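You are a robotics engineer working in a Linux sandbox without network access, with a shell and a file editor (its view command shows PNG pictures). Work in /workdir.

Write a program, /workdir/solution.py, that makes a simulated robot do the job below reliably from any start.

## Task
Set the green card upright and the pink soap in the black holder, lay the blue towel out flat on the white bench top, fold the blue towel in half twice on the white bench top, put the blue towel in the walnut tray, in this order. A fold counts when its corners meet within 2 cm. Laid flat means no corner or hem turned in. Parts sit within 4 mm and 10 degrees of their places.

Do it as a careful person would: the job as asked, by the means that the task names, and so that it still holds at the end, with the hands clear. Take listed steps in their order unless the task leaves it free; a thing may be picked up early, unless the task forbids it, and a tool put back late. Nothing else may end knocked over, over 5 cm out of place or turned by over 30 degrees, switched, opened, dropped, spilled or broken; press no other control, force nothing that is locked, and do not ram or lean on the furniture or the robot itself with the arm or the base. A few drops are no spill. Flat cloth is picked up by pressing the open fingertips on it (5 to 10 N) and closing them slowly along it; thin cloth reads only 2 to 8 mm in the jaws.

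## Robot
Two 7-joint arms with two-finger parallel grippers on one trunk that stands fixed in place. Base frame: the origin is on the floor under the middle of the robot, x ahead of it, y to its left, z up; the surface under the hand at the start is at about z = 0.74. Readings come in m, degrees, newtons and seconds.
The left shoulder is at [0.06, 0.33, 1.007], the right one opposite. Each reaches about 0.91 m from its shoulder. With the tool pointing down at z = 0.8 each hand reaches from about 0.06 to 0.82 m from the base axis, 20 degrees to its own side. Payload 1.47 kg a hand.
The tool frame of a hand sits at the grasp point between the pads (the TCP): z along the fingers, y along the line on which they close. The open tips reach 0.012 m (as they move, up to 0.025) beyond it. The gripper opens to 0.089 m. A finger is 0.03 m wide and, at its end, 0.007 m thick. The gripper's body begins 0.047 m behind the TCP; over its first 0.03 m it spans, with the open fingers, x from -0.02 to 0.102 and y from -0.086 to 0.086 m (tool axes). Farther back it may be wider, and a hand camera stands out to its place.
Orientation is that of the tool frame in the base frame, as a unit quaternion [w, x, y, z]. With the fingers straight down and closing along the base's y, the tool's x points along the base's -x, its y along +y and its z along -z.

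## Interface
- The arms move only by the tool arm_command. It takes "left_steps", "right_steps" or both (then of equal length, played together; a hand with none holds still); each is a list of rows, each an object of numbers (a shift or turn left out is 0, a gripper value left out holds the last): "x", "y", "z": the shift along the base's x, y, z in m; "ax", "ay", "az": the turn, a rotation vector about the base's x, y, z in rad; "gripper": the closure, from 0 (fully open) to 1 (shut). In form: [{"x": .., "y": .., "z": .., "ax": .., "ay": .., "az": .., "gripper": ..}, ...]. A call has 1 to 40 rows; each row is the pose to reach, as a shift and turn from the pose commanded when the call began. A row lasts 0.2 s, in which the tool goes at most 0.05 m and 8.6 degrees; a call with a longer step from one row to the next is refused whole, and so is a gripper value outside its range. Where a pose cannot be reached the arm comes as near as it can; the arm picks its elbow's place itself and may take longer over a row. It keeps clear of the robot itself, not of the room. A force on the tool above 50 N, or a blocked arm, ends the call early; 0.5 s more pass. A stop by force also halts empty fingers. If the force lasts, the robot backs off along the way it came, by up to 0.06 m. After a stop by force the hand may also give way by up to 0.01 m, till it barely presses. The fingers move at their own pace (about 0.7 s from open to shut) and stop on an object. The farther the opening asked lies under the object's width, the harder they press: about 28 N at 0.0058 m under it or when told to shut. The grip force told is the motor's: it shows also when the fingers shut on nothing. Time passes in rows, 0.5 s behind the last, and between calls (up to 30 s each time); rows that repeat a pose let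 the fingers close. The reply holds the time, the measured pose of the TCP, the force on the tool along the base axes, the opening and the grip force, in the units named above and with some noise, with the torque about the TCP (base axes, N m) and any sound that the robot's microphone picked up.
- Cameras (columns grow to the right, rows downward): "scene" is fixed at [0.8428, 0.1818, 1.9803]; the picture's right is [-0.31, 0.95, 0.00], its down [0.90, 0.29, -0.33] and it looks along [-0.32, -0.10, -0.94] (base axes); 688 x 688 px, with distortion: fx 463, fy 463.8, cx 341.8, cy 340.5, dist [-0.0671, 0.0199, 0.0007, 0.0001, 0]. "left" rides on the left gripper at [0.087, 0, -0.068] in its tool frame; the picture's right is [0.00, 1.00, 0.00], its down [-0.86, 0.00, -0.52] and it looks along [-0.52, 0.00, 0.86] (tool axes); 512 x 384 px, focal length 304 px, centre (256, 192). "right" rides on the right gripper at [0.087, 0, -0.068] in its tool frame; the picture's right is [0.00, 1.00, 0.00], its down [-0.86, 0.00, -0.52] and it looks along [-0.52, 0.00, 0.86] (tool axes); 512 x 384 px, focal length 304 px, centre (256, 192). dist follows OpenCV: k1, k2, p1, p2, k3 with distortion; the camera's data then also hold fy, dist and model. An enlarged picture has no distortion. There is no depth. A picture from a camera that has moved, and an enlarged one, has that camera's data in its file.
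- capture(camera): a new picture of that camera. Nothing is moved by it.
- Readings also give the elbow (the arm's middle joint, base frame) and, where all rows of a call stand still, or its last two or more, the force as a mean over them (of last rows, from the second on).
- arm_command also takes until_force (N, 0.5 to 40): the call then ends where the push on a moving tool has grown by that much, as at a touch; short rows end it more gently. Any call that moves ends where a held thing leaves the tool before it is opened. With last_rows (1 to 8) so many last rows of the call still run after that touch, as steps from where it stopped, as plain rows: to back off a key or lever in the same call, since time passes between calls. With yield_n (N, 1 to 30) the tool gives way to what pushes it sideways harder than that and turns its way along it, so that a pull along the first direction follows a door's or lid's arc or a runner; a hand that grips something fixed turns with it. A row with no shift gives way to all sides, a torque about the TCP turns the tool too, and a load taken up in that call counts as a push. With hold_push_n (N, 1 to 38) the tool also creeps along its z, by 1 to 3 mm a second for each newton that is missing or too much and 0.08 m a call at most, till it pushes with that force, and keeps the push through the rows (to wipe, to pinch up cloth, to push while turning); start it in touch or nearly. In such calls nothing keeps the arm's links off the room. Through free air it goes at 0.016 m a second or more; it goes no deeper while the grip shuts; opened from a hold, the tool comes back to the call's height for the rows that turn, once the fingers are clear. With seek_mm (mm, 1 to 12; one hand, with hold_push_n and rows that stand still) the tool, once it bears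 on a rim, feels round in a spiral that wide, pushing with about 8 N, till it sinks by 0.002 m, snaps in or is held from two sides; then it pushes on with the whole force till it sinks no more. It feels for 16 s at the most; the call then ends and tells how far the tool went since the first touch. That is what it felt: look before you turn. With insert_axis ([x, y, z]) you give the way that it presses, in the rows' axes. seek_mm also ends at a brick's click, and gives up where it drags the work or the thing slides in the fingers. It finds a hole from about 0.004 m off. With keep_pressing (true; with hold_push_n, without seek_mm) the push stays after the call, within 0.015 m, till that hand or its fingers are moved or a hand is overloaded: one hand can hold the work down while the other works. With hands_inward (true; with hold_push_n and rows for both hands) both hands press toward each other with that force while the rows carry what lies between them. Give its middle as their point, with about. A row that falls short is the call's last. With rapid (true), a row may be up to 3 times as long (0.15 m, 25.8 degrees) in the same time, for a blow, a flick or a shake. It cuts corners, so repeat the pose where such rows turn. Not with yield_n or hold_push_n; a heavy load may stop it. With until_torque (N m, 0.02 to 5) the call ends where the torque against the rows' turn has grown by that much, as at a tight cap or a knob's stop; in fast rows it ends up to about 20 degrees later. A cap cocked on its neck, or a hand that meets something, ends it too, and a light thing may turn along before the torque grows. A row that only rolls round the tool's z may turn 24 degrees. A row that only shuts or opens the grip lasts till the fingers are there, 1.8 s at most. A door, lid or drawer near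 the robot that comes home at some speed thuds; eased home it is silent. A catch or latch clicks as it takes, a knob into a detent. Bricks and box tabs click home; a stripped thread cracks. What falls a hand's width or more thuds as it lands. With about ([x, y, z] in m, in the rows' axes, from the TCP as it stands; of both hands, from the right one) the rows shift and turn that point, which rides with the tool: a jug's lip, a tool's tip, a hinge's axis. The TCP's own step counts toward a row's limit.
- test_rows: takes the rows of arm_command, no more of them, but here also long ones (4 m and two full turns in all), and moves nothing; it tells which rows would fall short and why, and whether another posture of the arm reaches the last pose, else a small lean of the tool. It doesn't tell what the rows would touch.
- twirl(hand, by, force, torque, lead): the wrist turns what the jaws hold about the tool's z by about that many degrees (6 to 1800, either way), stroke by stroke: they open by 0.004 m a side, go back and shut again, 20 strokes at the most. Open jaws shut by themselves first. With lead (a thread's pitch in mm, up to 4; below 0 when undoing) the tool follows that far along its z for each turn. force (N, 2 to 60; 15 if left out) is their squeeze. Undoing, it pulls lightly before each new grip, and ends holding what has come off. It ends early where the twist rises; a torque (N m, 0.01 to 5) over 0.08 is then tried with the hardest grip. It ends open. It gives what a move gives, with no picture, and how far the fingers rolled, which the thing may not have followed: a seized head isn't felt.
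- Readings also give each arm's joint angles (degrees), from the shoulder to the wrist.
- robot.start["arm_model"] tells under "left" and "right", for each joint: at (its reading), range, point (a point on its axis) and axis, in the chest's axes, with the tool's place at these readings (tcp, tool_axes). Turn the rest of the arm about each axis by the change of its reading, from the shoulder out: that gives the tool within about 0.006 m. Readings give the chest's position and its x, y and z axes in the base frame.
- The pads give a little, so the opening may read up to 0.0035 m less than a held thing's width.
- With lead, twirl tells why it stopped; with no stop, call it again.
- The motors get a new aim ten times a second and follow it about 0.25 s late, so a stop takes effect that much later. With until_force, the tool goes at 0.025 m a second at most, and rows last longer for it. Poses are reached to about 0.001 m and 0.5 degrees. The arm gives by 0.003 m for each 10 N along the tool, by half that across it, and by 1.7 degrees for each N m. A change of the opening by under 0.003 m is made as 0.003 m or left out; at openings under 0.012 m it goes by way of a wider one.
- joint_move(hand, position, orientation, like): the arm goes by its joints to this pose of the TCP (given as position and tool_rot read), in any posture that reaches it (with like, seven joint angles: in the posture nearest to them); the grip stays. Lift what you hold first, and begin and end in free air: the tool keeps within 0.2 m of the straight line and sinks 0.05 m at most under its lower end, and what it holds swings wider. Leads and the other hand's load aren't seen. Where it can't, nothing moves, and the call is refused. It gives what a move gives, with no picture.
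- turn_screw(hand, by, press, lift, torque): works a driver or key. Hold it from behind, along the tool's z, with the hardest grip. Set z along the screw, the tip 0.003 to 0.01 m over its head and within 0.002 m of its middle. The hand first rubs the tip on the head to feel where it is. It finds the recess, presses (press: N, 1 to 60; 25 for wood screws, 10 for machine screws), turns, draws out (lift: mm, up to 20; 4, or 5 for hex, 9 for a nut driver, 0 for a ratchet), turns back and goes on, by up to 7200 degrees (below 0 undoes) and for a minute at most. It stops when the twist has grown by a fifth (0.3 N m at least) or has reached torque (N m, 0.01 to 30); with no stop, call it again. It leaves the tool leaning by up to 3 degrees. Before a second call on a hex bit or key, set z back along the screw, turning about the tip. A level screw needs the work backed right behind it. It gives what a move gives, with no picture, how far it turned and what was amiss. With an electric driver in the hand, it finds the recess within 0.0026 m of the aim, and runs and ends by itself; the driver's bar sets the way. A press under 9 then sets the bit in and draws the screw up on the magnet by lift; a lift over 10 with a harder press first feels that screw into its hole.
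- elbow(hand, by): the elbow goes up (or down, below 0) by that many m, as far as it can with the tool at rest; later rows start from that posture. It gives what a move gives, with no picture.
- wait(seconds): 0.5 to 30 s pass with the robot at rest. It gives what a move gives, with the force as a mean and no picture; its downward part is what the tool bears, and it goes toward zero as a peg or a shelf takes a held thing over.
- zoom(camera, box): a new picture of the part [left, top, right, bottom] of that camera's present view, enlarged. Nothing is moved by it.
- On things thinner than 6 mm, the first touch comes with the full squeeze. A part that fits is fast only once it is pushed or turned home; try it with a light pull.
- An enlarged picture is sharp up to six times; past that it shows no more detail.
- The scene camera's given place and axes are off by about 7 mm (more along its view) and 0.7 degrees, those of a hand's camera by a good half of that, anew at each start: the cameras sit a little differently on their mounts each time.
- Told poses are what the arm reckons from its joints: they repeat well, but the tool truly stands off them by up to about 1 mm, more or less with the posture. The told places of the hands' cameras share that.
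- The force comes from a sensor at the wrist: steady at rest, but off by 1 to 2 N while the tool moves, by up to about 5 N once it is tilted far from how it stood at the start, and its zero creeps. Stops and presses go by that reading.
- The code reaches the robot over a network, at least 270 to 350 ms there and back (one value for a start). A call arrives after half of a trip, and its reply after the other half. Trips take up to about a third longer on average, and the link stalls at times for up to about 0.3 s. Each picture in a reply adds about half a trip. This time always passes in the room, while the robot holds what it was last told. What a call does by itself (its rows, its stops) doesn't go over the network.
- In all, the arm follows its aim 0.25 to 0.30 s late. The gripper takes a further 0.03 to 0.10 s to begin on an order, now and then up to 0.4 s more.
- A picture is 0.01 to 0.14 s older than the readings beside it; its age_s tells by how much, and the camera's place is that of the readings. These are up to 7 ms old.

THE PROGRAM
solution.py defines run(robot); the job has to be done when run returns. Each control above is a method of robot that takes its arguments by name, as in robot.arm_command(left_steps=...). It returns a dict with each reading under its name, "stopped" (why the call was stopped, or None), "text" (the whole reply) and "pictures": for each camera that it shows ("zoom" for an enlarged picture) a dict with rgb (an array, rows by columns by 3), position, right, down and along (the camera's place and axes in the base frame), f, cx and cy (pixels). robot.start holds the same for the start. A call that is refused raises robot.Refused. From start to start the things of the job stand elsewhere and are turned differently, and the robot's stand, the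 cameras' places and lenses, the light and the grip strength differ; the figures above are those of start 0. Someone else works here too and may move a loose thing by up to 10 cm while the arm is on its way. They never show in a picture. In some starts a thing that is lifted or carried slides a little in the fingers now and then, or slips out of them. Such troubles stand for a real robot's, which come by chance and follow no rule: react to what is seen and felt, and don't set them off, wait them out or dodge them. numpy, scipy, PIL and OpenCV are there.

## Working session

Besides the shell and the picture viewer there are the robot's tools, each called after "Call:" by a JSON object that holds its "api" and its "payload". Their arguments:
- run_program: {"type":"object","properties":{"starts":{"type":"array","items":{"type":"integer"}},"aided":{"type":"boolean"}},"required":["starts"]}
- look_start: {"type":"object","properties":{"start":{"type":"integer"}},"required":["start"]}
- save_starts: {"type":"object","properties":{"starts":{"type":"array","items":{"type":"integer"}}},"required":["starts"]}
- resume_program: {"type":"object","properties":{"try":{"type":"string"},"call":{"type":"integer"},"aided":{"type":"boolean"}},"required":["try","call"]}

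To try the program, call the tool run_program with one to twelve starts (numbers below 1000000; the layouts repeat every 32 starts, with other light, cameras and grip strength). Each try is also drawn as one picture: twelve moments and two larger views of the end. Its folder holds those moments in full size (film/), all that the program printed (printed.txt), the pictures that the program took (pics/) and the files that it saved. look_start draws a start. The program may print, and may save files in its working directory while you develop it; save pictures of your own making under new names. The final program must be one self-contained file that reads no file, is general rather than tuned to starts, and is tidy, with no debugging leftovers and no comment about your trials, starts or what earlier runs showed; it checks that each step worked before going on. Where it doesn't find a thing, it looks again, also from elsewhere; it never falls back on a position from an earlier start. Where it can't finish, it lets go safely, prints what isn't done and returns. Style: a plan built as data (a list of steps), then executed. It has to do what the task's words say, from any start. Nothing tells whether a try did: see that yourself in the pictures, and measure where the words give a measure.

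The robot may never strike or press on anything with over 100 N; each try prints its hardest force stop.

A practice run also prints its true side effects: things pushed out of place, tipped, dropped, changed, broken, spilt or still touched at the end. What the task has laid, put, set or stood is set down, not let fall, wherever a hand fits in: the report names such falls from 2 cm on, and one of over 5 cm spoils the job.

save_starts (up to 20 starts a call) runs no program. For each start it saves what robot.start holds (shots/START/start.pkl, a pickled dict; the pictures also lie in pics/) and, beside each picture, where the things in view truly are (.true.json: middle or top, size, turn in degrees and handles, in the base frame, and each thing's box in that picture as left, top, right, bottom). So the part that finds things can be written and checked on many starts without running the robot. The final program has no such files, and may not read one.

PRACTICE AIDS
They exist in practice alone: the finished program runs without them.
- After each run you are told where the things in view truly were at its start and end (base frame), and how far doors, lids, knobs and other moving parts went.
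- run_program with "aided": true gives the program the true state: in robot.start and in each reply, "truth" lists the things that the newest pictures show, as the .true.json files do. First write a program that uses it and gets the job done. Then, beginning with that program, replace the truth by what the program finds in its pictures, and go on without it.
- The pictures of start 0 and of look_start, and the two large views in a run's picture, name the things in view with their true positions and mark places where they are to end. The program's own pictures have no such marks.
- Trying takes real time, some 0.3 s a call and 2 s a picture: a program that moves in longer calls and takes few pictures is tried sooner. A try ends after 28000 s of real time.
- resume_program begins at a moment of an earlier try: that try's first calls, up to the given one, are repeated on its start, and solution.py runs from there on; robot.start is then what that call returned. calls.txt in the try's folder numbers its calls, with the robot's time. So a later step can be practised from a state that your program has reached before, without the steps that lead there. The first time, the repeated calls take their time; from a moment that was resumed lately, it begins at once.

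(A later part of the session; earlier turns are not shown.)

```bash
cd /workdir; cat dev.py; cat build.py; cat src/k_plan.py
```

```text
import glob, os, time, json
for _f in sorted(glob.glob('/workdir/src/*.py')):
    exec(compile(open(_f).read(), _f, 'exec'), globals())
np.set_printoptions(precision=4, suppress=True, linewidth=200)
def truth(r, name):
    st = r.state if hasattr(r,'state') else r
    for t in st.get('truth') or []:
        if t['name']==name: return t
def proj(p, X):
    v=np.asarray(X)-p['position']; return np.array([p['cx']+p['f']*(v@p['right'])/(v@p['along']), p['cy']+p['f']*(v@p['down'])/(v@p['along'])])
def szoom(rig, X, half=0.25):
    p=rig.robot.start['pictures']['scene'] if 'scene' in rig.robot.start['pictures'] else None
    if p is None:
        p=rig.call('capture',camera='scene')['pictures']['scene']; rig.robot.start['pictures']['scene']=p
    u,w=proj(p,X); s=half*p['f']/((np.asarray(X)-p['position'])@p['along'])
    return rig.call('zoom',camera='scene',box=[int(max(u-s,0)),int(max(w-s,0)),int(min(u+s,688)),int(min(w+s,688))])
def log(*a):
    print(*a,file=open('log.txt','a'))
def show(rig, tag):
    s=rig.state
    log(f"[{s['clock']:.1f} rt{time.time()-T0:.0f}] {tag} {(s.get('stopped') or '')[:70]}", *[f"{h[0]}: p={rig.position(h).round(3)} F={rig.force(h)} o={rig.opening(h)}" for h in HANDS])
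T0=time.time()

def xpinch(rig, poses, force=6, opening=0.04, n=2):
    rig.move({h:[p.but(z=max(p.position[2]+0.05,0.83),opening=opening),p] for h,p in poses.items()})
    P={h:p.but(z=0.748) for h,p in poses.items()}
    rig.move({h:[p] for h,p in P.items()},speed=0.1)
    P={h:rig.pose(h) for h in poses}
    rig.play({h:[p]*3+[p.but(opening=o) for o in np.linspace(opening,0,n+1)[1:]] for h,p in P.items()},hold_push_n=force); show(rig,'pinched')
def near_heading(rig,h,pos,hd):
    az=rig.chain[h].azimuth(pos); return az+wrap(hd-az,180)
def park(rig):
    rig.move({'left':[Pose([0.25,0.55,1.0],45,opening=0.04)],'right':[Pose([0.25,-0.55,1.0],-45,opening=0.04)]})
def tc(rig):
    t=truth(rig,'blue towel'); C=np.array(t['own_corners']); log('  corners',C.tolist(),'open',t['lies_open'],'top',t['top_z'],'edges',np.linalg.norm(C-np.roll(C,-1,0),axis=1).round(3)); return C
def variant():
    n=int(open('/workdir/variant').read()); open('/workdir/variant','w').write(str(n+1)); log('variant',n); return n
def look(rig,half=0.3):
    c=truth(rig,'blue towel')['centre']; szoom(rig,c,half); return tc(rig)
def aside(rig,hands=HANDS):
    rig.move({h:[Pose([0.30,0.42*(1 if h=='left' else -1),0.95],rig.pose(h).heading,opening=0.04)] for h in hands})

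def autolean(rig,h,p):
    d=np.asarray(p)-rig.chain[h].shoulder; r=np.linalg.norm(d[:2])
    for l in np.radians(np.arange(0,62,2)):
        if math.hypot(r-0.272*math.sin(l)-0.076*math.cos(l), d[2]+0.272*math.cos(l)-0.076*math.sin(l))<0.62: break
    return unit(d[:2])*math.degrees(l)
def xfold(rig,src,dst,opening=0.04,inset=0.014,short=0.047,peak=0.35,zend=0.755,lean0=0):
    P={}; d={}
    for h in src:
        d[h]=unit(dst[h]-src[h]); p=at_height(src[h]+d[h]*inset,0.78)
        hd=near_heading(rig,h,p,angle_of(d[h])+90)
        P[h]=Pose(p,hd,direction(hd)*(lean0.get(h,0) if lean0 else 0))
    xpinch(rig,P,opening=opening)
    way={}
    for h in src:
        a=P[h].position[:2]; b=dst[h]-d[h]*short; L=np.linalg.norm(b-a)
        pts=[at_height(a+(b-a)*(0.5*(1-np.cos(t))/2+0.5*t/np.pi),0.745+(zend-0.745)*t/np.pi+peak*L*np.sin(t)) for t in np.linspace(0,np.pi,9)[1:]]
        way[h]=[P[h].but(position=q,lean=autolean(rig,h,q)) for q in pts]
    rig.move(way,speed=0.15); show(rig,'over'); look(rig,0.25)
    rig.move({h:[rig.pose(h).but(opening=0.04)]+[rig.pose(h).but(z=0.88,lean=autolean(rig,h,rig.pose(h).but(z=0.88).position))] for h in src},speed=0.2); show(rig,'released')
    aside(rig,list(src))
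def epinch(rig,h,edge,d,force,opening,tilt,gap=0.003,z=0.752,sweep=0.0):
    p=at_height(edge+d*(opening/2-gap),z); P=Pose(p,near_heading(rig,h,p,angle_of(d)+90),d*tilt)
    rig.move({h:[P.but(z=0.81,opening=opening),P]})
    rig.play({h:[P]*4+[P.but(opening=opening*(1-s),shift=at_height(d*sweep*s,0)) for s in (0.33,0.67,1)]+[P.but(opening=0,shift=at_height(d*sweep,0))]},hold_push_n=force)
    show(rig,f'pinch F{force} o{opening} t{tilt} g{gap} s{sweep}')
    return P
def fold2(rig,h,src,dst,mode,opening=0.05,F=10,short=0.06,peak=0.45,zend=0.775,endlean=0,inset=None):
    d=unit(dst-src)
    p=at_height(src+d*(inset if inset is not None else opening/2+0.002 if mode=='A' else 0.018),0.752)
    P=Pose(p,near_heading(rig,h,p,angle_of(d)+(90 if mode=='A' else 0)))
    rig.move({h:[P.but(z=0.83,opening=opening),P]})
    rig.play({h:[P]*4+[P.but(opening=opening*s) for s in (0.5,0)]},hold_push_n=F); show(rig,'pinched')
    a=p[:2]; b=dst-d*short; L=np.linalg.norm(b-a)
    ts=np.linspace(0,np.pi,9)[1:]
    pts=[at_height(a+(b-a)*(0.5*(1-np.cos(t))/2+0.5*t/np.pi),0.748+(zend-0.748)*t/np.pi+peak*L*np.sin(t)) for t in ts]
    rig.move({h:[P.but(position=q,lean=autolean(rig,h,q)-d*endlean*t/np.pi) for q,t in zip(pts,ts)]},speed=0.15); show(rig,'over'); rig.call('capture',camera=h); tc(rig)
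    Q=rig.pose(h)
    rig.move({h:[Q.but(opening=0.06),Q.but(z=0.88,lean=autolean(rig,h,Q.but(z=0.88).position))]},speed=0.2)
    aside(rig,[h])

def hzoom(rig,h,X,half):
    A=rig.tool(h).axes; pos=rig.tool(h).origin+A@[0.087,0,-0.068]
    p=dict(position=pos,right=A@[0,1,0],down=A@[-0.857,0,-0.515],along=A@[-0.515,0,0.857],f=304,cx=256,cy=192)
    u,w=proj(p,X); s=half*304/((np.asarray(X)-pos)@p['along'])
    u=np.clip(u,s,512-s); w=np.clip(w,0.75*s,384-0.75*s)
    return rig.call('zoom',camera=h,box=[int(u-s),int(w-0.75*s),int(u+s),int(w+0.75*s)])

def spread(C):
    return np.linalg.norm(C[:,None,:2]-C[None,:,:2],axis=2).max().round(4)
def press_close(rig,P,F,op):
    Q={h:rig.pose(h) for h in P}
    rig.play({h:[q]*5+[q.but(opening=op*s) for s in (0.75,0.5,0.25,0)] for h,q in Q.items()},hold_push_n=F); show(rig,'pinched')
def arc(a,b,z0,z1,peak,n=8):
    L=np.linalg.norm(b-a); ts=np.linspace(0,np.pi,n+1)[1:]
    return [at_height(a+(b-a)*(0.5*(1-np.cos(t))/2+0.5*t/np.pi),z0+(z1-z0)*t/np.pi+peak*L*np.sin(t)) for t in ts], ts/np.pi
def rot2(a): return np.array([[np.cos(np.radians(a)),-np.sin(np.radians(a))],[np.sin(np.radians(a)),np.cos(np.radians(a))]])
def offs(rig,ref):
    t=truth(rig,'blue towel'); C=np.array(t['own_corners'])[:,:2]; Q=np.array(t['corners'])[:,:2]
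    E=Q-np.roll(Q,1,0); a=np.degrees(np.angle(np.sum(np.linalg.norm(E,axis=1)*np.exp(4j*np.arctan2(E[:,1],E[:,0]))))/4); a=ref+wrap(a-ref,90)
    o=(C-C.mean(0))@rot2(a)*1000
    log('  offs',o.round(0).astype(int).tolist(),'ang',round(a),'spread',spread(C),'open',t['lies_open'],'top',t['top_z'],'centre',t['centre']); return o
def apinch(rig,P,d,op,w,F,n=8):
    Q={h:rig.pose(h) for h in P}; D={h:at_height(d[h] if isinstance(d,dict) else d,0) for h in P}
    rig.play({h:[q]*6+[q.but(opening=op-(op-w)*s,shift=D[h]*(op-w)*s/2) for s in np.linspace(0,1,n+1)[1:]]+[q.but(opening=0,shift=D[h]*(op-w)/2)] for h,q in Q.items()},hold_push_n=F); show(rig,'pinched')
def fit(rig,h,p): return p.but(lean=autolean(rig,h,p.position),opening=p.opening)
def home(rig,hands=HANDS):
    for h in hands:
        s=1 if h=='left' else -1
        P=Pose([0.30,0.52*s,1.0],38*s); q=rig.chain[h].solve(P.tcp,P.axes)
        x,y,z,w=Rotation.from_matrix(P.axes).as_quat()
        try: rig.call('joint_move',hand=h,position=P.tcp.tolist(),orientation=[w,x,y,z],like=np.degrees(q).tolist())
        except rig.robot.Refused as e: log('refused',e)
        log('home',h,rig.state['clock'],rig.joints(h),rig.state['stopped'])

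import pickle, traceback
_call=Rig.call
def _counted(self,control,**a):
    r=_call(self,control,**a); self.n=getattr(self,'n',0)+1
    if control=='arm_command' and ('short' in r['text'] or 'not reach' in r['text']): log('   TEXT',self.n,r['text'][:300].replace('\n',' '))
    return r
Rig.call=_counted
SHAPES={s.name:s for s in (HOLDER,CARD,SOAP,TRAY)}
def checkpoint(st,tag='',extra=None):
    n=st.rig.n; log(f'[{st.rig.state["clock"]:.0f} rt{time.time()-T0:.0f}] CK {n} {tag}')
    pickle.dump(dict(n=n,pics=st.pics,mount={h:(f.origin,f.axes) for h,f in st.eyes.mount.items()},cast=st.eyes.cast,offset=st.eyes.offset,low=st.bench.low,
        things={s.name:(f.origin,f.axes) for s,f in st.things.items()},held={h:(s.name,g.origin,g.axes) for h,(s,g) in st.held.items()},clutter=st.clutter,heap=st.heap,extra=extra,clock=st.rig.state['clock'],tcp=st.rig.tool('left').origin),open(f'ck_{n}.pkl','wb'))
def station(robot):
    if robot.start['clock']<0.01:
        st=_Station(robot); st.pics=robot.start['pictures']; st.extra=None; return st,True
    for f in sorted(glob.glob('/workdir/runs/*/ck_*.pkl'),reverse=True):
        if f.split('/')[3].split('_start')[1].split('_')[0]!=os.getcwd().split('_start')[1].split('_')[0]: continue
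        d=pickle.load(open(f,'rb'))
        if (CK in f if CK else -0.6<robot.start['clock']-d['clock']<7 and np.linalg.norm(d['tcp']-robot.start['left_position'])<0.003): break
    else: raise Exception('no checkpoint %s'%robot.start['clock'])
    log('resumed',f)
    robot.start['pictures']=d['pics']; st=_Station(robot); st.gauged=set(HANDS); st.pics=d['pics']; st.rig.n=d['n']
    st.eyes.mount={h:Frame(*v) for h,v in d['mount'].items()}; st.eyes.cast=d['cast']; st.eyes.offset=d['offset']; st.bench.low=d['low']
    st.things={SHAPES[n]:Frame(*v) for n,v in d['things'].items()}; st.held.update({h:(SHAPES[n],Frame(o,a)) for h,(n,o,a) in d['held'].items()})
    st.clutter=d['clutter']; st.heap=d['heap']; st.extra=d['extra']; return st,False
def load(run,n,cam=None):
    f=glob.glob(f'/workdir/runs/{run}/pics/{n:03d}_*.json'); f=[x for x in f if 'true' not in x][0]; p=json.load(open(f)); p['rgb']=cv2.imread(f[:-5]+'.png')[...,::-1]
    v=View(p); ck=sorted(glob.glob(f'/workdir/runs/{run}/ck_*.pkl')) or sorted(glob.glob(f'/workdir/runs/*_start{run.split("start")[1]}/ck_*.pkl'))
    if ck:
        d=pickle.load(open(ck[-1],'rb')); cam=cam or ('scene' if v.position[2]>1.6 else 'left'); v.cast=d['cast'][cam]
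        v.position=v.position+(d['offset'][cam] if cam=='scene' else (v.axes@d['mount'][cam][1].T)@d['offset'][cam])
        v.bench=Bench.__new__(Bench); v.bench.low=d['low']
    return v
def dev_parts(F,hand,part,holder):
    T={t['name']:t for t in F.rig.state.get('truth') or []}; tool=F.rig.tool(hand); g=F.station.held[hand][1]
    if part.shape.name in T and HOLDER.name in T:
        log('   err(tool axes) held',((tool@g).outward(UP*part.shape.size[2]/2)-T[part.shape.name]['centre'])@tool.axes*1000,'holder',(holder.origin+UP*0.015-T[HOLDER.name]['centre'])@tool.axes*1000)
def dev_draw(v,O,C=None,size=400,z=TOP+0.005):
    im=np.ascontiguousarray(O.grid.from_above(v,z)[0][...,::-1]); im=np.clip(im*(200/max(np.percentile(im,90),60)),0,255).astype(np.uint8); im[~O.seen]//=2
    k=size/im.shape[0]; im=cv2.resize(im,None,fx=k,fy=k,interpolation=cv2.INTER_AREA)
    P=lambda p: tuple(np.round(O.grid.index(p)*k).astype(int).tolist())
    for c in O.corners[:5]:
        if c.doubt>7: continue
        col=(0,200,0) if c.doubt<2 else (0,165,255)
        for e,l in zip(c.edges,c.lengths): cv2.line(im,P(c.tip),P(c.tip+e*min(l,0.08)),col,1,cv2.LINE_AA)
        cv2.putText(im,'%.1f'%c.doubt,tuple(np.add(P(c.tip),-c.inward*16+[-12,4]).astype(int).tolist()),0,0.45,(0,0,255),1,cv2.LINE_AA)
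    if C is not None:
        for i,c in enumerate(C): cv2.putText(im,str(i),tuple(np.add(P(c),(-4,4)).tolist()),0,0.4,(0,255,255),1,cv2.LINE_AA)
    return im
def dev_truth(c):
    t=truth(c.rig,'blue towel'); return (np.array(t['own_corners']),t['lies_open']) if t and 'own_corners' in t else (None,None)
def dev_outline(c,view,O):
    C,op=dev_truth(c); n=c.rig.n
    cv2.imwrite(f'o_{n:03d}.png',dev_draw(view,O,C))
    log(f'[{c.rig.state["clock"]:.0f} rt{time.time()-T0:.0f}] look {n} area {O.area/LENGTH/WIDTH:.2f} open {op}',*['| %.1f %s'%(k.doubt,'' if C is None else '#%d d%.0f'%(np.linalg.norm(C[:,:2]-k.tip,axis=1).argmin(),1000*np.linalg.norm(C[:,:2]-k.tip,axis=1).min())) for k in O.corners[:4] if k.doubt<6])
def dev_corner(c,hand,view,O,corner,near):
    C,op=dev_truth(c); n=c.rig.n
    cv2.imwrite(f'c_{n:03d}.png',dev_draw(view,O,C,250))
    if not near: return log('  close',n,hand,'none')
    k=near[0]; log('  close',n,hand,'doubt %.1f moved'%k.doubt,((k.tip-corner.tip)*1000).round(),'' if C is None else '#%d d%.1f'%(np.linalg.norm(C[:,:2]-k.tip,axis=1).argmin(),1000*np.linalg.norm(C[:,:2]-k.tip,axis=1).min()))
def dev_fold(F,tag):
    if tag=='down': F.rig.call('capture',camera=max(F.cloth.holding,key=lambda h:F.rig.position(h)[0]))
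    t=truth(F.rig,'blue towel')
    if not t or 'own_corners' not in t: return
    C=np.array(t['own_corners']); R=rot2(F.cloth.yaw); Z=((C[:,2]-TOP)*1000).round().astype(int).tolist(); C=C[:,:2]
    if spread(C)>0.15:
        out=[]
        for a,b in((0,3),(1,2)):
            lo,hi=(a,b) if Z[a]<Z[b] else (b,a); out.append((((C[lo]@R)[1]),((C[hi]-C[lo])@R*1000).round().astype(int).tolist()))
        log(f'[{F.rig.state["clock"]:.0f} rt{time.time()-T0:.0f}]',tag,'top-base L,R',[o[1] for o in sorted(out,reverse=True)],'z',Z,'open',t['lies_open'])
    else:
        o=np.array(getattr(F,'order',np.argsort(Z))); log(f'[{F.rig.state["clock"]:.0f} rt{time.time()-T0:.0f}]',tag,'layers',((C[o]-C[o[0]])@R*1000).round().astype(int).tolist(),'z',np.array(Z)[o].tolist(),'#',o.tolist(),'SPREAD %.1f'%(spread(C)*1000),'open',t['lies_open'],'top',t['top_z'])
def dev_sheet(F,z,tag):
    K=F.sheet(z); T=np.array([k.tip for k in K]); log('  sides',(np.linalg.norm(T-np.roll(T,-1,0),axis=1)*1000).round(),'yaw %.0f'%F.yaw,T.mean(0).round(3)); dev_fold(F,tag)
X=dict(sweep=0.021,op=0.05,F=8,inset=0.017,tilt=14,end=0,short=0.063,z=0.06,comb=None,nearer=0.005,ahead=0.02,peak=0.35,speed=0.16,first=[np.linspace(0.1, 0.7, 6)],legs=((0.8,0.9,1.0),(1.0,)),top=0.08,tgap=0.008,tF=10,ttilt=14,zc=0.09,lc=14,th=0.015,more=0,path=[(0.15,0.09,14),(0.07,0.09,14),(0,0.03,14)])
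def vary(V):
    v=V[variant()%len(V)]; X.update(v); log(v)
def dev_side(F,hand='right'):
    rig=F.rig; t=truth(rig,'blue towel'); C=np.array(t['own_corners']).mean(0); way=direction(F.cloth.yaw)
    rig.travel({hand:Pose(at_height(C[:2]-across(way)*0.05+way*0.0,TOP+0.07),F.cloth.yaw,opening=0.089)})
    rig.call('capture',camera=hand); rig.rise([hand],TOP+0.14)

_Station=Station
def Station(robot): return station(robot)[0]
BEGIN=None; CK=None
def dev_begin(st,c):
    e=st.extra
    if isinstance(e,dict): c.centre,c.yaw=e['centre'],e['yaw']
    return BEGIN if BEGIN is not None else e['index'] if isinstance(e,dict) else 0
STOP_AT=None; MAXT=1500; MAXBACK=1; _seen=[]
def dev_step(st,c,index,step):
    checkpoint(st,'STEP %d %s'%(index,step.words[:34]),dict(index=index,centre=c.centre,yaw=c.yaw))
    _seen.append(index); back=sum(b<a for a,b in zip(_seen,_seen[1:]))
    if index==STOP_AT or back>MAXBACK or st.rig.state['clock']-st.rig.robot.start['clock']>MAXT: log('STOPPED'); raise Stop()
_run=run
def run(robot):
    try: _run(robot)
    except Stop: pass
def dev_dump(F,tag,view,**k):
    d={a:getattr(view,a) for a in ('rgb','position','axes','focal','centre','dist','size','clear','cast')}
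    pickle.dump(dict(view=d,truth=truth(F.rig,'blue towel'),yaw=F.cloth.yaw,**k),open(f'd_{F.rig.n:03d}_{tag}.pkl','wb'))
def dev_after(F,bases):
    if not truth(F.rig,'blue towel'): return
    for h,b in bases.items():
        if h==max(HANDS,key=lambda h:F.rig.position(h)[0]): dev_dump(F,h,F.eyes.look(h,F.station.level_points(b.tip-0.07,b.tip+0.07,2)),base=b.tip,edges=b.edges)
def dev_measure(F,tips):
    t=truth(F.rig,'blue towel')
    if not t: return
    if t['lies_open']>0.7: return log('  TRUE open',t['lies_open'],'top',t['top_z'])
    dev_fold(F,'TRUE')
def dev_end(st,c,left):
    log(f'[{st.rig.state["clock"]:.0f} rt{time.time()-T0:.0f}] END',[s.words for s in left])
def lay(rig,tag,order=None):
    t=truth(rig,'blue towel'); C=np.array(t['own_corners']); o=np.array(order if order is not None else np.argsort(C[:,2]))
    log(f'[{rig.state["clock"]:.0f} rt{time.time()-T0:.0f}]',tag,'base',(C[o[0],:2]*1000).round(1).tolist(),'rel',((C[o]-C[o[0]])[1:,:2]*1000).round().astype(int).tolist(),'z',((C[o,2]-TOP)*1000).round().astype(int).tolist(),'SPREAD %.1f'%(spread(C)*1000),'top',t['top_z'])
    return C[o]
class Stop(BaseException): pass
def dev_over(F,bases):
    rig=F.rig
    if not truth(rig,'blue towel'): return
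    far=max(F.cloth.holding,key=lambda h:rig.position(h)[0]); rig.call('capture',camera=far)
    C=np.array(truth(rig,'blue towel')['own_corners']); R=rot2(F.cloth.yaw); o=np.argsort(C[:,2])
    if spread(C)<0.15:
        log('  OVER rel',((C[o]-C[o[0]])[1:,:2]@R*1000).round().astype(int).tolist(),'z',((C[o,2]-TOP)*1000).round().astype(int).tolist(),'hands',[((rig.position(h)-C[o[0]])[:2]@R*1000).round().astype(int).tolist() for h in (far,other(far))],"seen",((bases[far].tip-C[o[0],:2])@R*1000).round().tolist(),'base',(C[o[0],:2]*1000).round().tolist(),[rig.opening(h) for h in (far,other(far))])
def fold2_only(robot):
    st,_=station(robot); c=Cloth(st); dev_begin(st,c); F=Folder(c); F.second_fold(); lay(st.rig,'LANDED'); return F
def dev_film(F):
    if X.get('film'): F.rig.call('capture',camera=max(HANDS,key=lambda h:F.rig.position(h)[0]))
def dev_release(F,starts):
    rig=F.rig
    if not X.get('rel'): return
    P={h:rig.pose(h) for h in HANDS}; way=at_height(unit(sum(P[h].position-starts[h].position for h in HANDS)[:2]),0)
    rig.play({h:[p.but(way*f+UP*u,opening=o) for f,u,o in X['rel']] for h,p in P.items()}); F.cloth.holding.clear(); rig.rise(HANDS,TOP+0.14)
def quick2(robot):
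    st,_=station(robot); c=Cloth(st); dev_begin(st,c); F=Folder(c); F.second_fold(); lay(st.rig,'LANDED'); return F
def nudge(rig,h,C,d,F,op,tilt,inx=0.025,gap=0.004,n=4):
    # left finger's inner face `gap` beyond the top layer's edge
    P=Pose(at_height(C[3,:2]+(-inx,gap-op/2),TOP+0.026),0,(0,-tilt),opening=op)
    rig.travel({h:P},TOP+0.06)
    rig.play({h:[P]*3+[P.but((0,d*s/2,0),opening=op-d*s) for s in np.linspace(0,1,n+1)[1:]]+[P.but((0,d/2,0))]},hold_push_n=F); show(rig,'nudged')
    rig.call('capture',camera=h); lay(rig,'held',[3,0,1,2])
    rig.rise([h],TOP+0.09,0.08); rig.call('capture',camera=h); return lay(rig,f'F{F} d{d} op{op} tilt{tilt}',[3,0,1,2])
def worm(rig,h,C,d,F,op,inx=0.025,inset=0.012,n=5):
    P=Pose(at_height(C[3,:2]+(-inx,-inset-op/2),TOP+0.018),0,opening=op)
    rig.travel({h:P},TOP+0.06); S=np.linspace(0,1,n+1)[1:]
    rig.play({h:[P]*4+[P.but((0,d*s/2,0),opening=op-d*s) for s in S]+[P.but((0,d/2+d*s/2,0),opening=op-d+d*s) for s in S]+[P.but((0,d,0))]},hold_push_n=F); show(rig,'wormed')
    rig.call('capture',camera=h); lay(rig,'held',[3,0,1,2])
    rig.rise([h],TOP+0.09,0.08); rig.call('capture',camera=h); return lay(rig,f'worm F{F} d{d} op{op}',[3,0,1,2])
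def tug(rig,h,C,d,F,op,inx=0.022,inset=0.01,z=0.04,n=4):
    P=Pose(at_height(C[3,:2]+(-inx,-inset-op/2),TOP+0.018),0,opening=op)
    rig.travel({h:P},TOP+0.06); S=np.linspace(0,1,n+1)[1:]
    rig.play({h:[P]*4+[P.but(opening=op-op*s) for s in S]},hold_push_n=F); show(rig,'pinched')
    rig.go({h:[P.but(z=TOP+z),P.but((0,d,0),z=TOP+z),P.but((0,d,0),z=TOP+0.028)]},0.05)
    rig.call('capture',camera=h); lay(rig,'held',[3,0,1,2])
    Q=rig.pose(h); rig.play({h:[Q.but((0,op*s/2,0),opening=0.008+op*s) for s in S]})
    rig.rise([h],TOP+0.09,0.08); rig.call('capture',camera=h); return lay(rig,f'tug F{F} d{d} op{op}',[3,0,1,2])
def dev_layers(c,camera,view,corner,z,top,outer):
    t=truth(c.rig,'blue towel'); R=rot2(c.yaw); P=np.vstack([top,outer]); est=((outer-top)@R*1000).round().astype(int).tolist()
    d={a:getattr(view,a) for a in ('rgb','position','axes','focal','centre','dist','size','clear','cast')}
    pickle.dump(dict(view=d,truth=t,yaw=c.yaw,base=corner.tip,inward=corner.inward,z=z),open(f'l_{c.rig.n:03d}_{camera}.pkl','wb'))
    if not t or 'own_corners' not in t: return log('  layers',c.rig.n,camera,'est',est,'%.1f'%(spread(P)*1000))
    C=np.array(t['own_corners']); C=C[np.linalg.norm(C[:,:2]-corner.tip,axis=1)<0.1]; C=C[np.argsort(C[:,2])]
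    if len(C): log('  layers',c.rig.n,camera,'est',est,'%.1f'%(spread(P)*1000),'| true',((C[1:,:2]-C[0,:2])@R*1000).round().astype(int).tolist(),'SPREAD %.1f'%(spread(C)*1000),'top err',((top-C[-1,:2])@R*1000).round().astype(int).tolist())
def held_id(c,hand):
    C,_=dev_truth(c); return int(np.linalg.norm(C-c.rig.position(hand),axis=1).argmin())
def dev_trail(c,O,tag):
    C,op=dev_truth(c)
    if C is None: return
    h,=c.holding; a=held_id(c,h); p=c.rig.position(h)[:2]; out=[]
    for name,i in (('D',a^1),('B',3-a),('C',a^2)):
        near=[k for k in O.corners if np.linalg.norm(k.tip-C[i,:2])<0.018]
        out.append('%s r%.2f z%2.0f in%3.0f %s'%(name,np.linalg.norm(C[i,:2]-p),(C[i,2]-TOP)*1000,1000*np.linalg.norm(O.border-C[i,:2],axis=1).min(),'dbt%4.1f'%near[0].doubt if near else '  -    '))
    log('  TRAIL',c.rig.n,tag,h[0],'#%d'%a,'open %.2f'%op,'q3 %.0f'%c.rig.joints(h)[2],' | '.join(out))
def dev_held(c):
    if not truth(c.rig,'blue towel') and not getattr(c.rig,'aided',False): return
    c.rig.call('capture',camera='scene'); C,_=dev_truth(c)
    if C is None: return
    log('  HELD',*['%s #%d d%.0f o%.1f'%(h[0],held_id(c,h),1000*np.linalg.norm(C-c.rig.position(h),axis=1).min(),1000*c.rig.opening(h)) for h in c.holding])
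def flat_only(robot):
    st=_Station(robot); st.pics=robot.start['pictures']; st.rig.aided=True; st.prepare(); c=Cloth(st); S=Spreader(c)
    try: execute2([Step("flat",S.spread,S.lies_flat,12)],st,c)
    except Stop: pass
def execute2(steps,st,c):
    left=execute(steps,st,c); dev_end(st,c,left)
def dev_held(c):
    if not AIDED: return
    c.rig.call('capture',camera='scene'); C,_=dev_truth(c)
    if C is None: return
    log('  HELD',*['%s #%d d%.0f o%.1f'%(h[0],held_id(c,h),1000*np.linalg.norm(C-c.rig.position(h),axis=1).min(),1000*c.rig.opening(h)) for h in c.holding])
def run(robot):
    global AIDED
    AIDED='truth' in robot.start
    try: _run(robot)
    except Stop: pass
Rig.n=0
def shape4(F):
    o,K=F.cloth.sheet(TOP+0.018); T=np.array([k.tip for k in K]); log('  sides',(np.linalg.norm(T-np.roll(T,-1,0),axis=1)*1000).round(),'filled %.3f'%(o.area/cv2.contourArea(T.astype(np.float32)))); dev_fold(F,'TRUE'); F.rig.call('zoom',camera='scene',box=F.eyes.box('scene',F.station.level_points(T.mean(0)-0.15,T.mean(0)+0.15,2))) if hasattr(F.eyes,'box') else None
def one_hand(robot,hand,d,spring=0.058,z=0.06,twist=0,shift=0.0):
    st,_=station(robot); c=Cloth(st); dev_begin(st,c); F=Folder(c); rig=st.rig
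    nl,nr,fr,fl=c.sheet(TOP+0.01)[1]; way=across(direction(c.yaw)); hem=unit(nr.tip-fr.tip); inward=across(-hem)
    mk=lambda k: Pinch(k.tip+d*hem+0.017*inward,hem,tilt=14*inward,height=0.017,sweep=0.021*inward)
    facing=c.approach(hand,mk(fr))[1]; c.hover({hand:mk(fr)},{hand:facing})
    k=c.close_look(hand,fr,TOP+0.008) or fr
    c.pinch({hand:mk(k)},{hand:facing}); S={hand:rig.pose(hand)}
    base=fl.moved(k.tip-fr.tip+way*0.005); h2=unit(nl.tip-fl.tip)
    aim=lambda b:{hand:at_height(b.tip+(d-0.002+shift)*h2+spring*across(h2),TOP+z)}
    rig.go(F.arch(S,aim(base),np.linspace(0.1,0.7,6),14*way),0.12)
    base=c.close_look(hand,base,TOP+0.01,0.05) or base
    rig.go(F.arch(S,aim(base),(0.8,0.9,1.0),14*way),0.08); dev_fold(F,'over'); szoom(rig,at_height(base.tip,TOP),0.2)
    c.let_go([hand]); c.centre=c.centre+way*WIDTH/4; shape4(F); return F
def held_towel(robot):
    st,_=station(robot); c=Cloth(st); S=Spreader(c); rig=st.rig; S.choose_site()
    yaw=c.edge.__func__.__get__(c)() if False else None
    c.holding.update(left=0,right=0); yaw=c.edge()[1]
    for h in HANDS: c.holding[h]=0 if abs(wrap(rig.pose(h).heading-yaw+90*SIDE[h]))<90 else 180
    log('holding',c.holding,c.edge()); return st,c,S
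def both(rig):
    for h in HANDS: rig.call('capture',camera=h)
def landed(robot):
    st,_=station(robot); c=Cloth(st); dev_begin(st,c); c.centre=np.array(truth(st.rig,'blue towel')['centre'][:2]) if truth(st.rig,'blue towel') else None; F=Folder(c)
    return st,c,F
def state2(F,tag):
    rig=F.rig; rig.call('capture',camera='scene'); t=truth(rig,'blue towel'); C=np.array(t['own_corners']); R=rot2(F.cloth.yaw)
    if not hasattr(F,'order'): F.order=np.argsort(C[:,2])
    o=F.order; log(f'[{rig.state["clock"]:.0f}]',tag,((C[o[1:],:2]-C[o[0],:2])@R*1000).round().astype(int).tolist(),'base',(C[o[0],:2]@R*1000).round().astype(int).tolist(),'z',((C[o,2]-TOP)*1000).round().astype(int).tolist(),'SPREAD %.1f'%(spread(C)*1000),'top',t['top_z'])
def iron(F,hand,corner,z,x0,x1,inx,op=0.0,speed=0.06,lean=0):
    rig=F.rig; along=direction(F.cloth.yaw); way=across(along); p=lambda x:corner.tip-inx*along-x*way
    pin=Pinch(p(x0),-along,op,height=z,tilt=lean*way); fac=F.cloth.approach(hand,pin)[1]; a=F.cloth.pose_for(hand,pin,fac); b=F.cloth.pose_for(hand,Pinch(p(x1),-along,op,height=z,tilt=lean*way),fac)
    rig.travel({hand:a},TOP+0.08); rig.go({hand:[b]},speed); rig.rise([hand],TOP+0.09)
def midfold(F,hands):
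    c=F.cloth; rig=F.rig; nl,nr,fr,fl=[k.tip for k in c.sheet(TOP+0.01)[1]]
    t=truth(rig,'blue towel'); C=np.array(t['own_corners'])[:,:2]; err=C.mean(0)-(fl+fr)/2; way=unit(fl-fr); along=-across(way); err=way*(err@way)
    far=(fl+fr)/2+err; near=(nl+nr)/2+err; near=far+along*((near-far)@along); log('err',err*1000,'near off',((nl+nr)/2+err-near)@way*1000)
    Z=np.array(t['own_corners'])[:,2]; y=C@way; R_=np.argsort(y)[:2]; L_=np.argsort(y)[2:]; R_=R_[np.argsort(-Z[R_])]; L_=L_[np.argsort(Z[L_])]; F.order=np.r_[R_,L_]
    if len(hands)==2: pins={hands[0]:Pinch(near+X['dn']*along+X['off']*way,along,X['op'],X['F'],tilt=X['nl']*along,height=0.014),hands[1]:Pinch(far-X['df']*along+X['off']*way,-along,X['op'],X['F'],height=0.014)}
    else: pins={hands[0]:Pinch(near+X['dn']*along+X['off']*way,-along,X['op'],X['F'],height=0.014)}
    fac={h:c.approach(h,p)[1] for h,p in pins.items()}; c.hover(pins,fac); c.pinch(pins,fac)
    S={h:rig.pose(h) for h in pins}
    P=lambda st:{h:[rig.leaning(h,S[h].but(at_height(way*y,0),z=TOP+z,lean=pins[h].tilt+l*way),along) for y,z,l in st] for h in S}
    rig.go(P(X['up']),0.1); show(rig,'up'); state2(F,'hang')
    rig.go(P(X['lay']),0.08); state2(F,'down'); rig.call('capture',camera=hands[-1])
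    c.let_go(list(S),0.06,-X['rs']*at_height(way,0)); state2(F,'LANDED')
def settle(F,stops,back):
    hand,towel=F.take_crease(); path=partial(F.carrying,hand,F.cloth.holding[hand]); bed=towel@Frame.level((0,-back,0),0)
    F.rig.go({hand:path(towel,stops[0])},0.12); state2(F,'  lifted'); F.rig.go({hand:path(bed,stops[1])},0.08); state2(F,'  down'); F.spread_crease(hand,bed); state2(F,'settled')
def dev_state(F,tag):
    t=truth(F.rig,'blue towel')
    if not t or 'own_corners' not in t: return log('  ',tag)
    dev_fold(F,tag)
import glob,re
s=''.join(open(f).read() for f in sorted(glob.glob('/workdir/src/*.py')))
s=''.join(l for l in s.splitlines(True) if not l.rstrip().endswith('# DEV'))
open('/workdir/final.py','w').write(s); compile(s,'final','exec'); print(len(s.splitlines()),'lines')


# ---------------------------------------------------------------- the plan

PATIENCE = 3000.0   # the seconds after which the work is not begun anew


class Step(NamedTuple):
    words: str
    act: Callable
    check: Callable
    tries: int
    builds_on_last: bool = False
    lasts: Callable = None


def plan(fitter, spreader, folder):
    return [Step("get ready", fitter.station.prepare, fitter.station.ready, 3),
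            Step("set the green card upright in the black holder", partial(fitter.place, CARD_PART),
                 partial(fitter.seated, CARD_PART), 10, lasts=partial(fitter.in_holder, CARD_PART)),
            Step("set the pink soap in the black holder", partial(fitter.place, SOAP_PART),
                 partial(fitter.seated, SOAP_PART), 10, lasts=partial(fitter.in_holder, SOAP_PART)),
            Step("lay the blue towel out flat", spreader.spread, spreader.lies_flat, 40),
            Step("fold the blue towel in half", folder.first_fold, folder.folded_once, 12, builds_on_last=True),
            Step("fold the blue towel in half again", folder.second_fold, folder.folded_twice, 10, builds_on_last=True),
            Step("put the blue towel in the walnut tray", folder.put_away, folder.in_tray, 6, builds_on_last=True)]


def attempt(action):
    """What an action returns, or None where it went wrong."""
    try:
        return action()
    except Exception as trouble:
        log('TROUBLE', trouble if isinstance(trouble, Trouble) else traceback.format_exc())  # DEV
        print("trouble:", trouble)
        return None


def execute(steps, station, cloth):
    """Works through the steps, going back as far as a failure has undone them. Returns those that are left."""
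    index, tries = 0, [0] * len(steps)
    index = dev_begin(station, cloth)  # DEV
    while index < len(steps) and tries[index] < steps[index].tries:
        step = steps[index]
        if station.rig.state["clock"] > PATIENCE and not step.builds_on_last:
            break
        tries[index] += 1
        dev_step(station, cloth, index, step)  # DEV
        attempt(step.act)
        attempt(cloth.put_down)
        attempt(station.survey)
        if attempt(step.check):
            index += 1
        else:
            log('FAILED', step.words)  # DEV
            while steps[index].builds_on_last and not attempt(steps[index - 1].check):
                index -= 1
        index = next((i for i, done in enumerate(steps[:index]) if done.lasts and not attempt(done.lasts)), index)
    return steps[index:]


def run(robot):
    station = Station(robot)
    fitter, cloth = Fitter(station), Cloth(station)
    left = execute(plan(fitter, Spreader(cloth), Folder(cloth)), station, cloth)
    for action in (fitter.put_back, cloth.put_down, station.park):
        attempt(action)
    dev_end(station, cloth, left)  # DEV
    for step in left:
        print("not done:", step.words)
```

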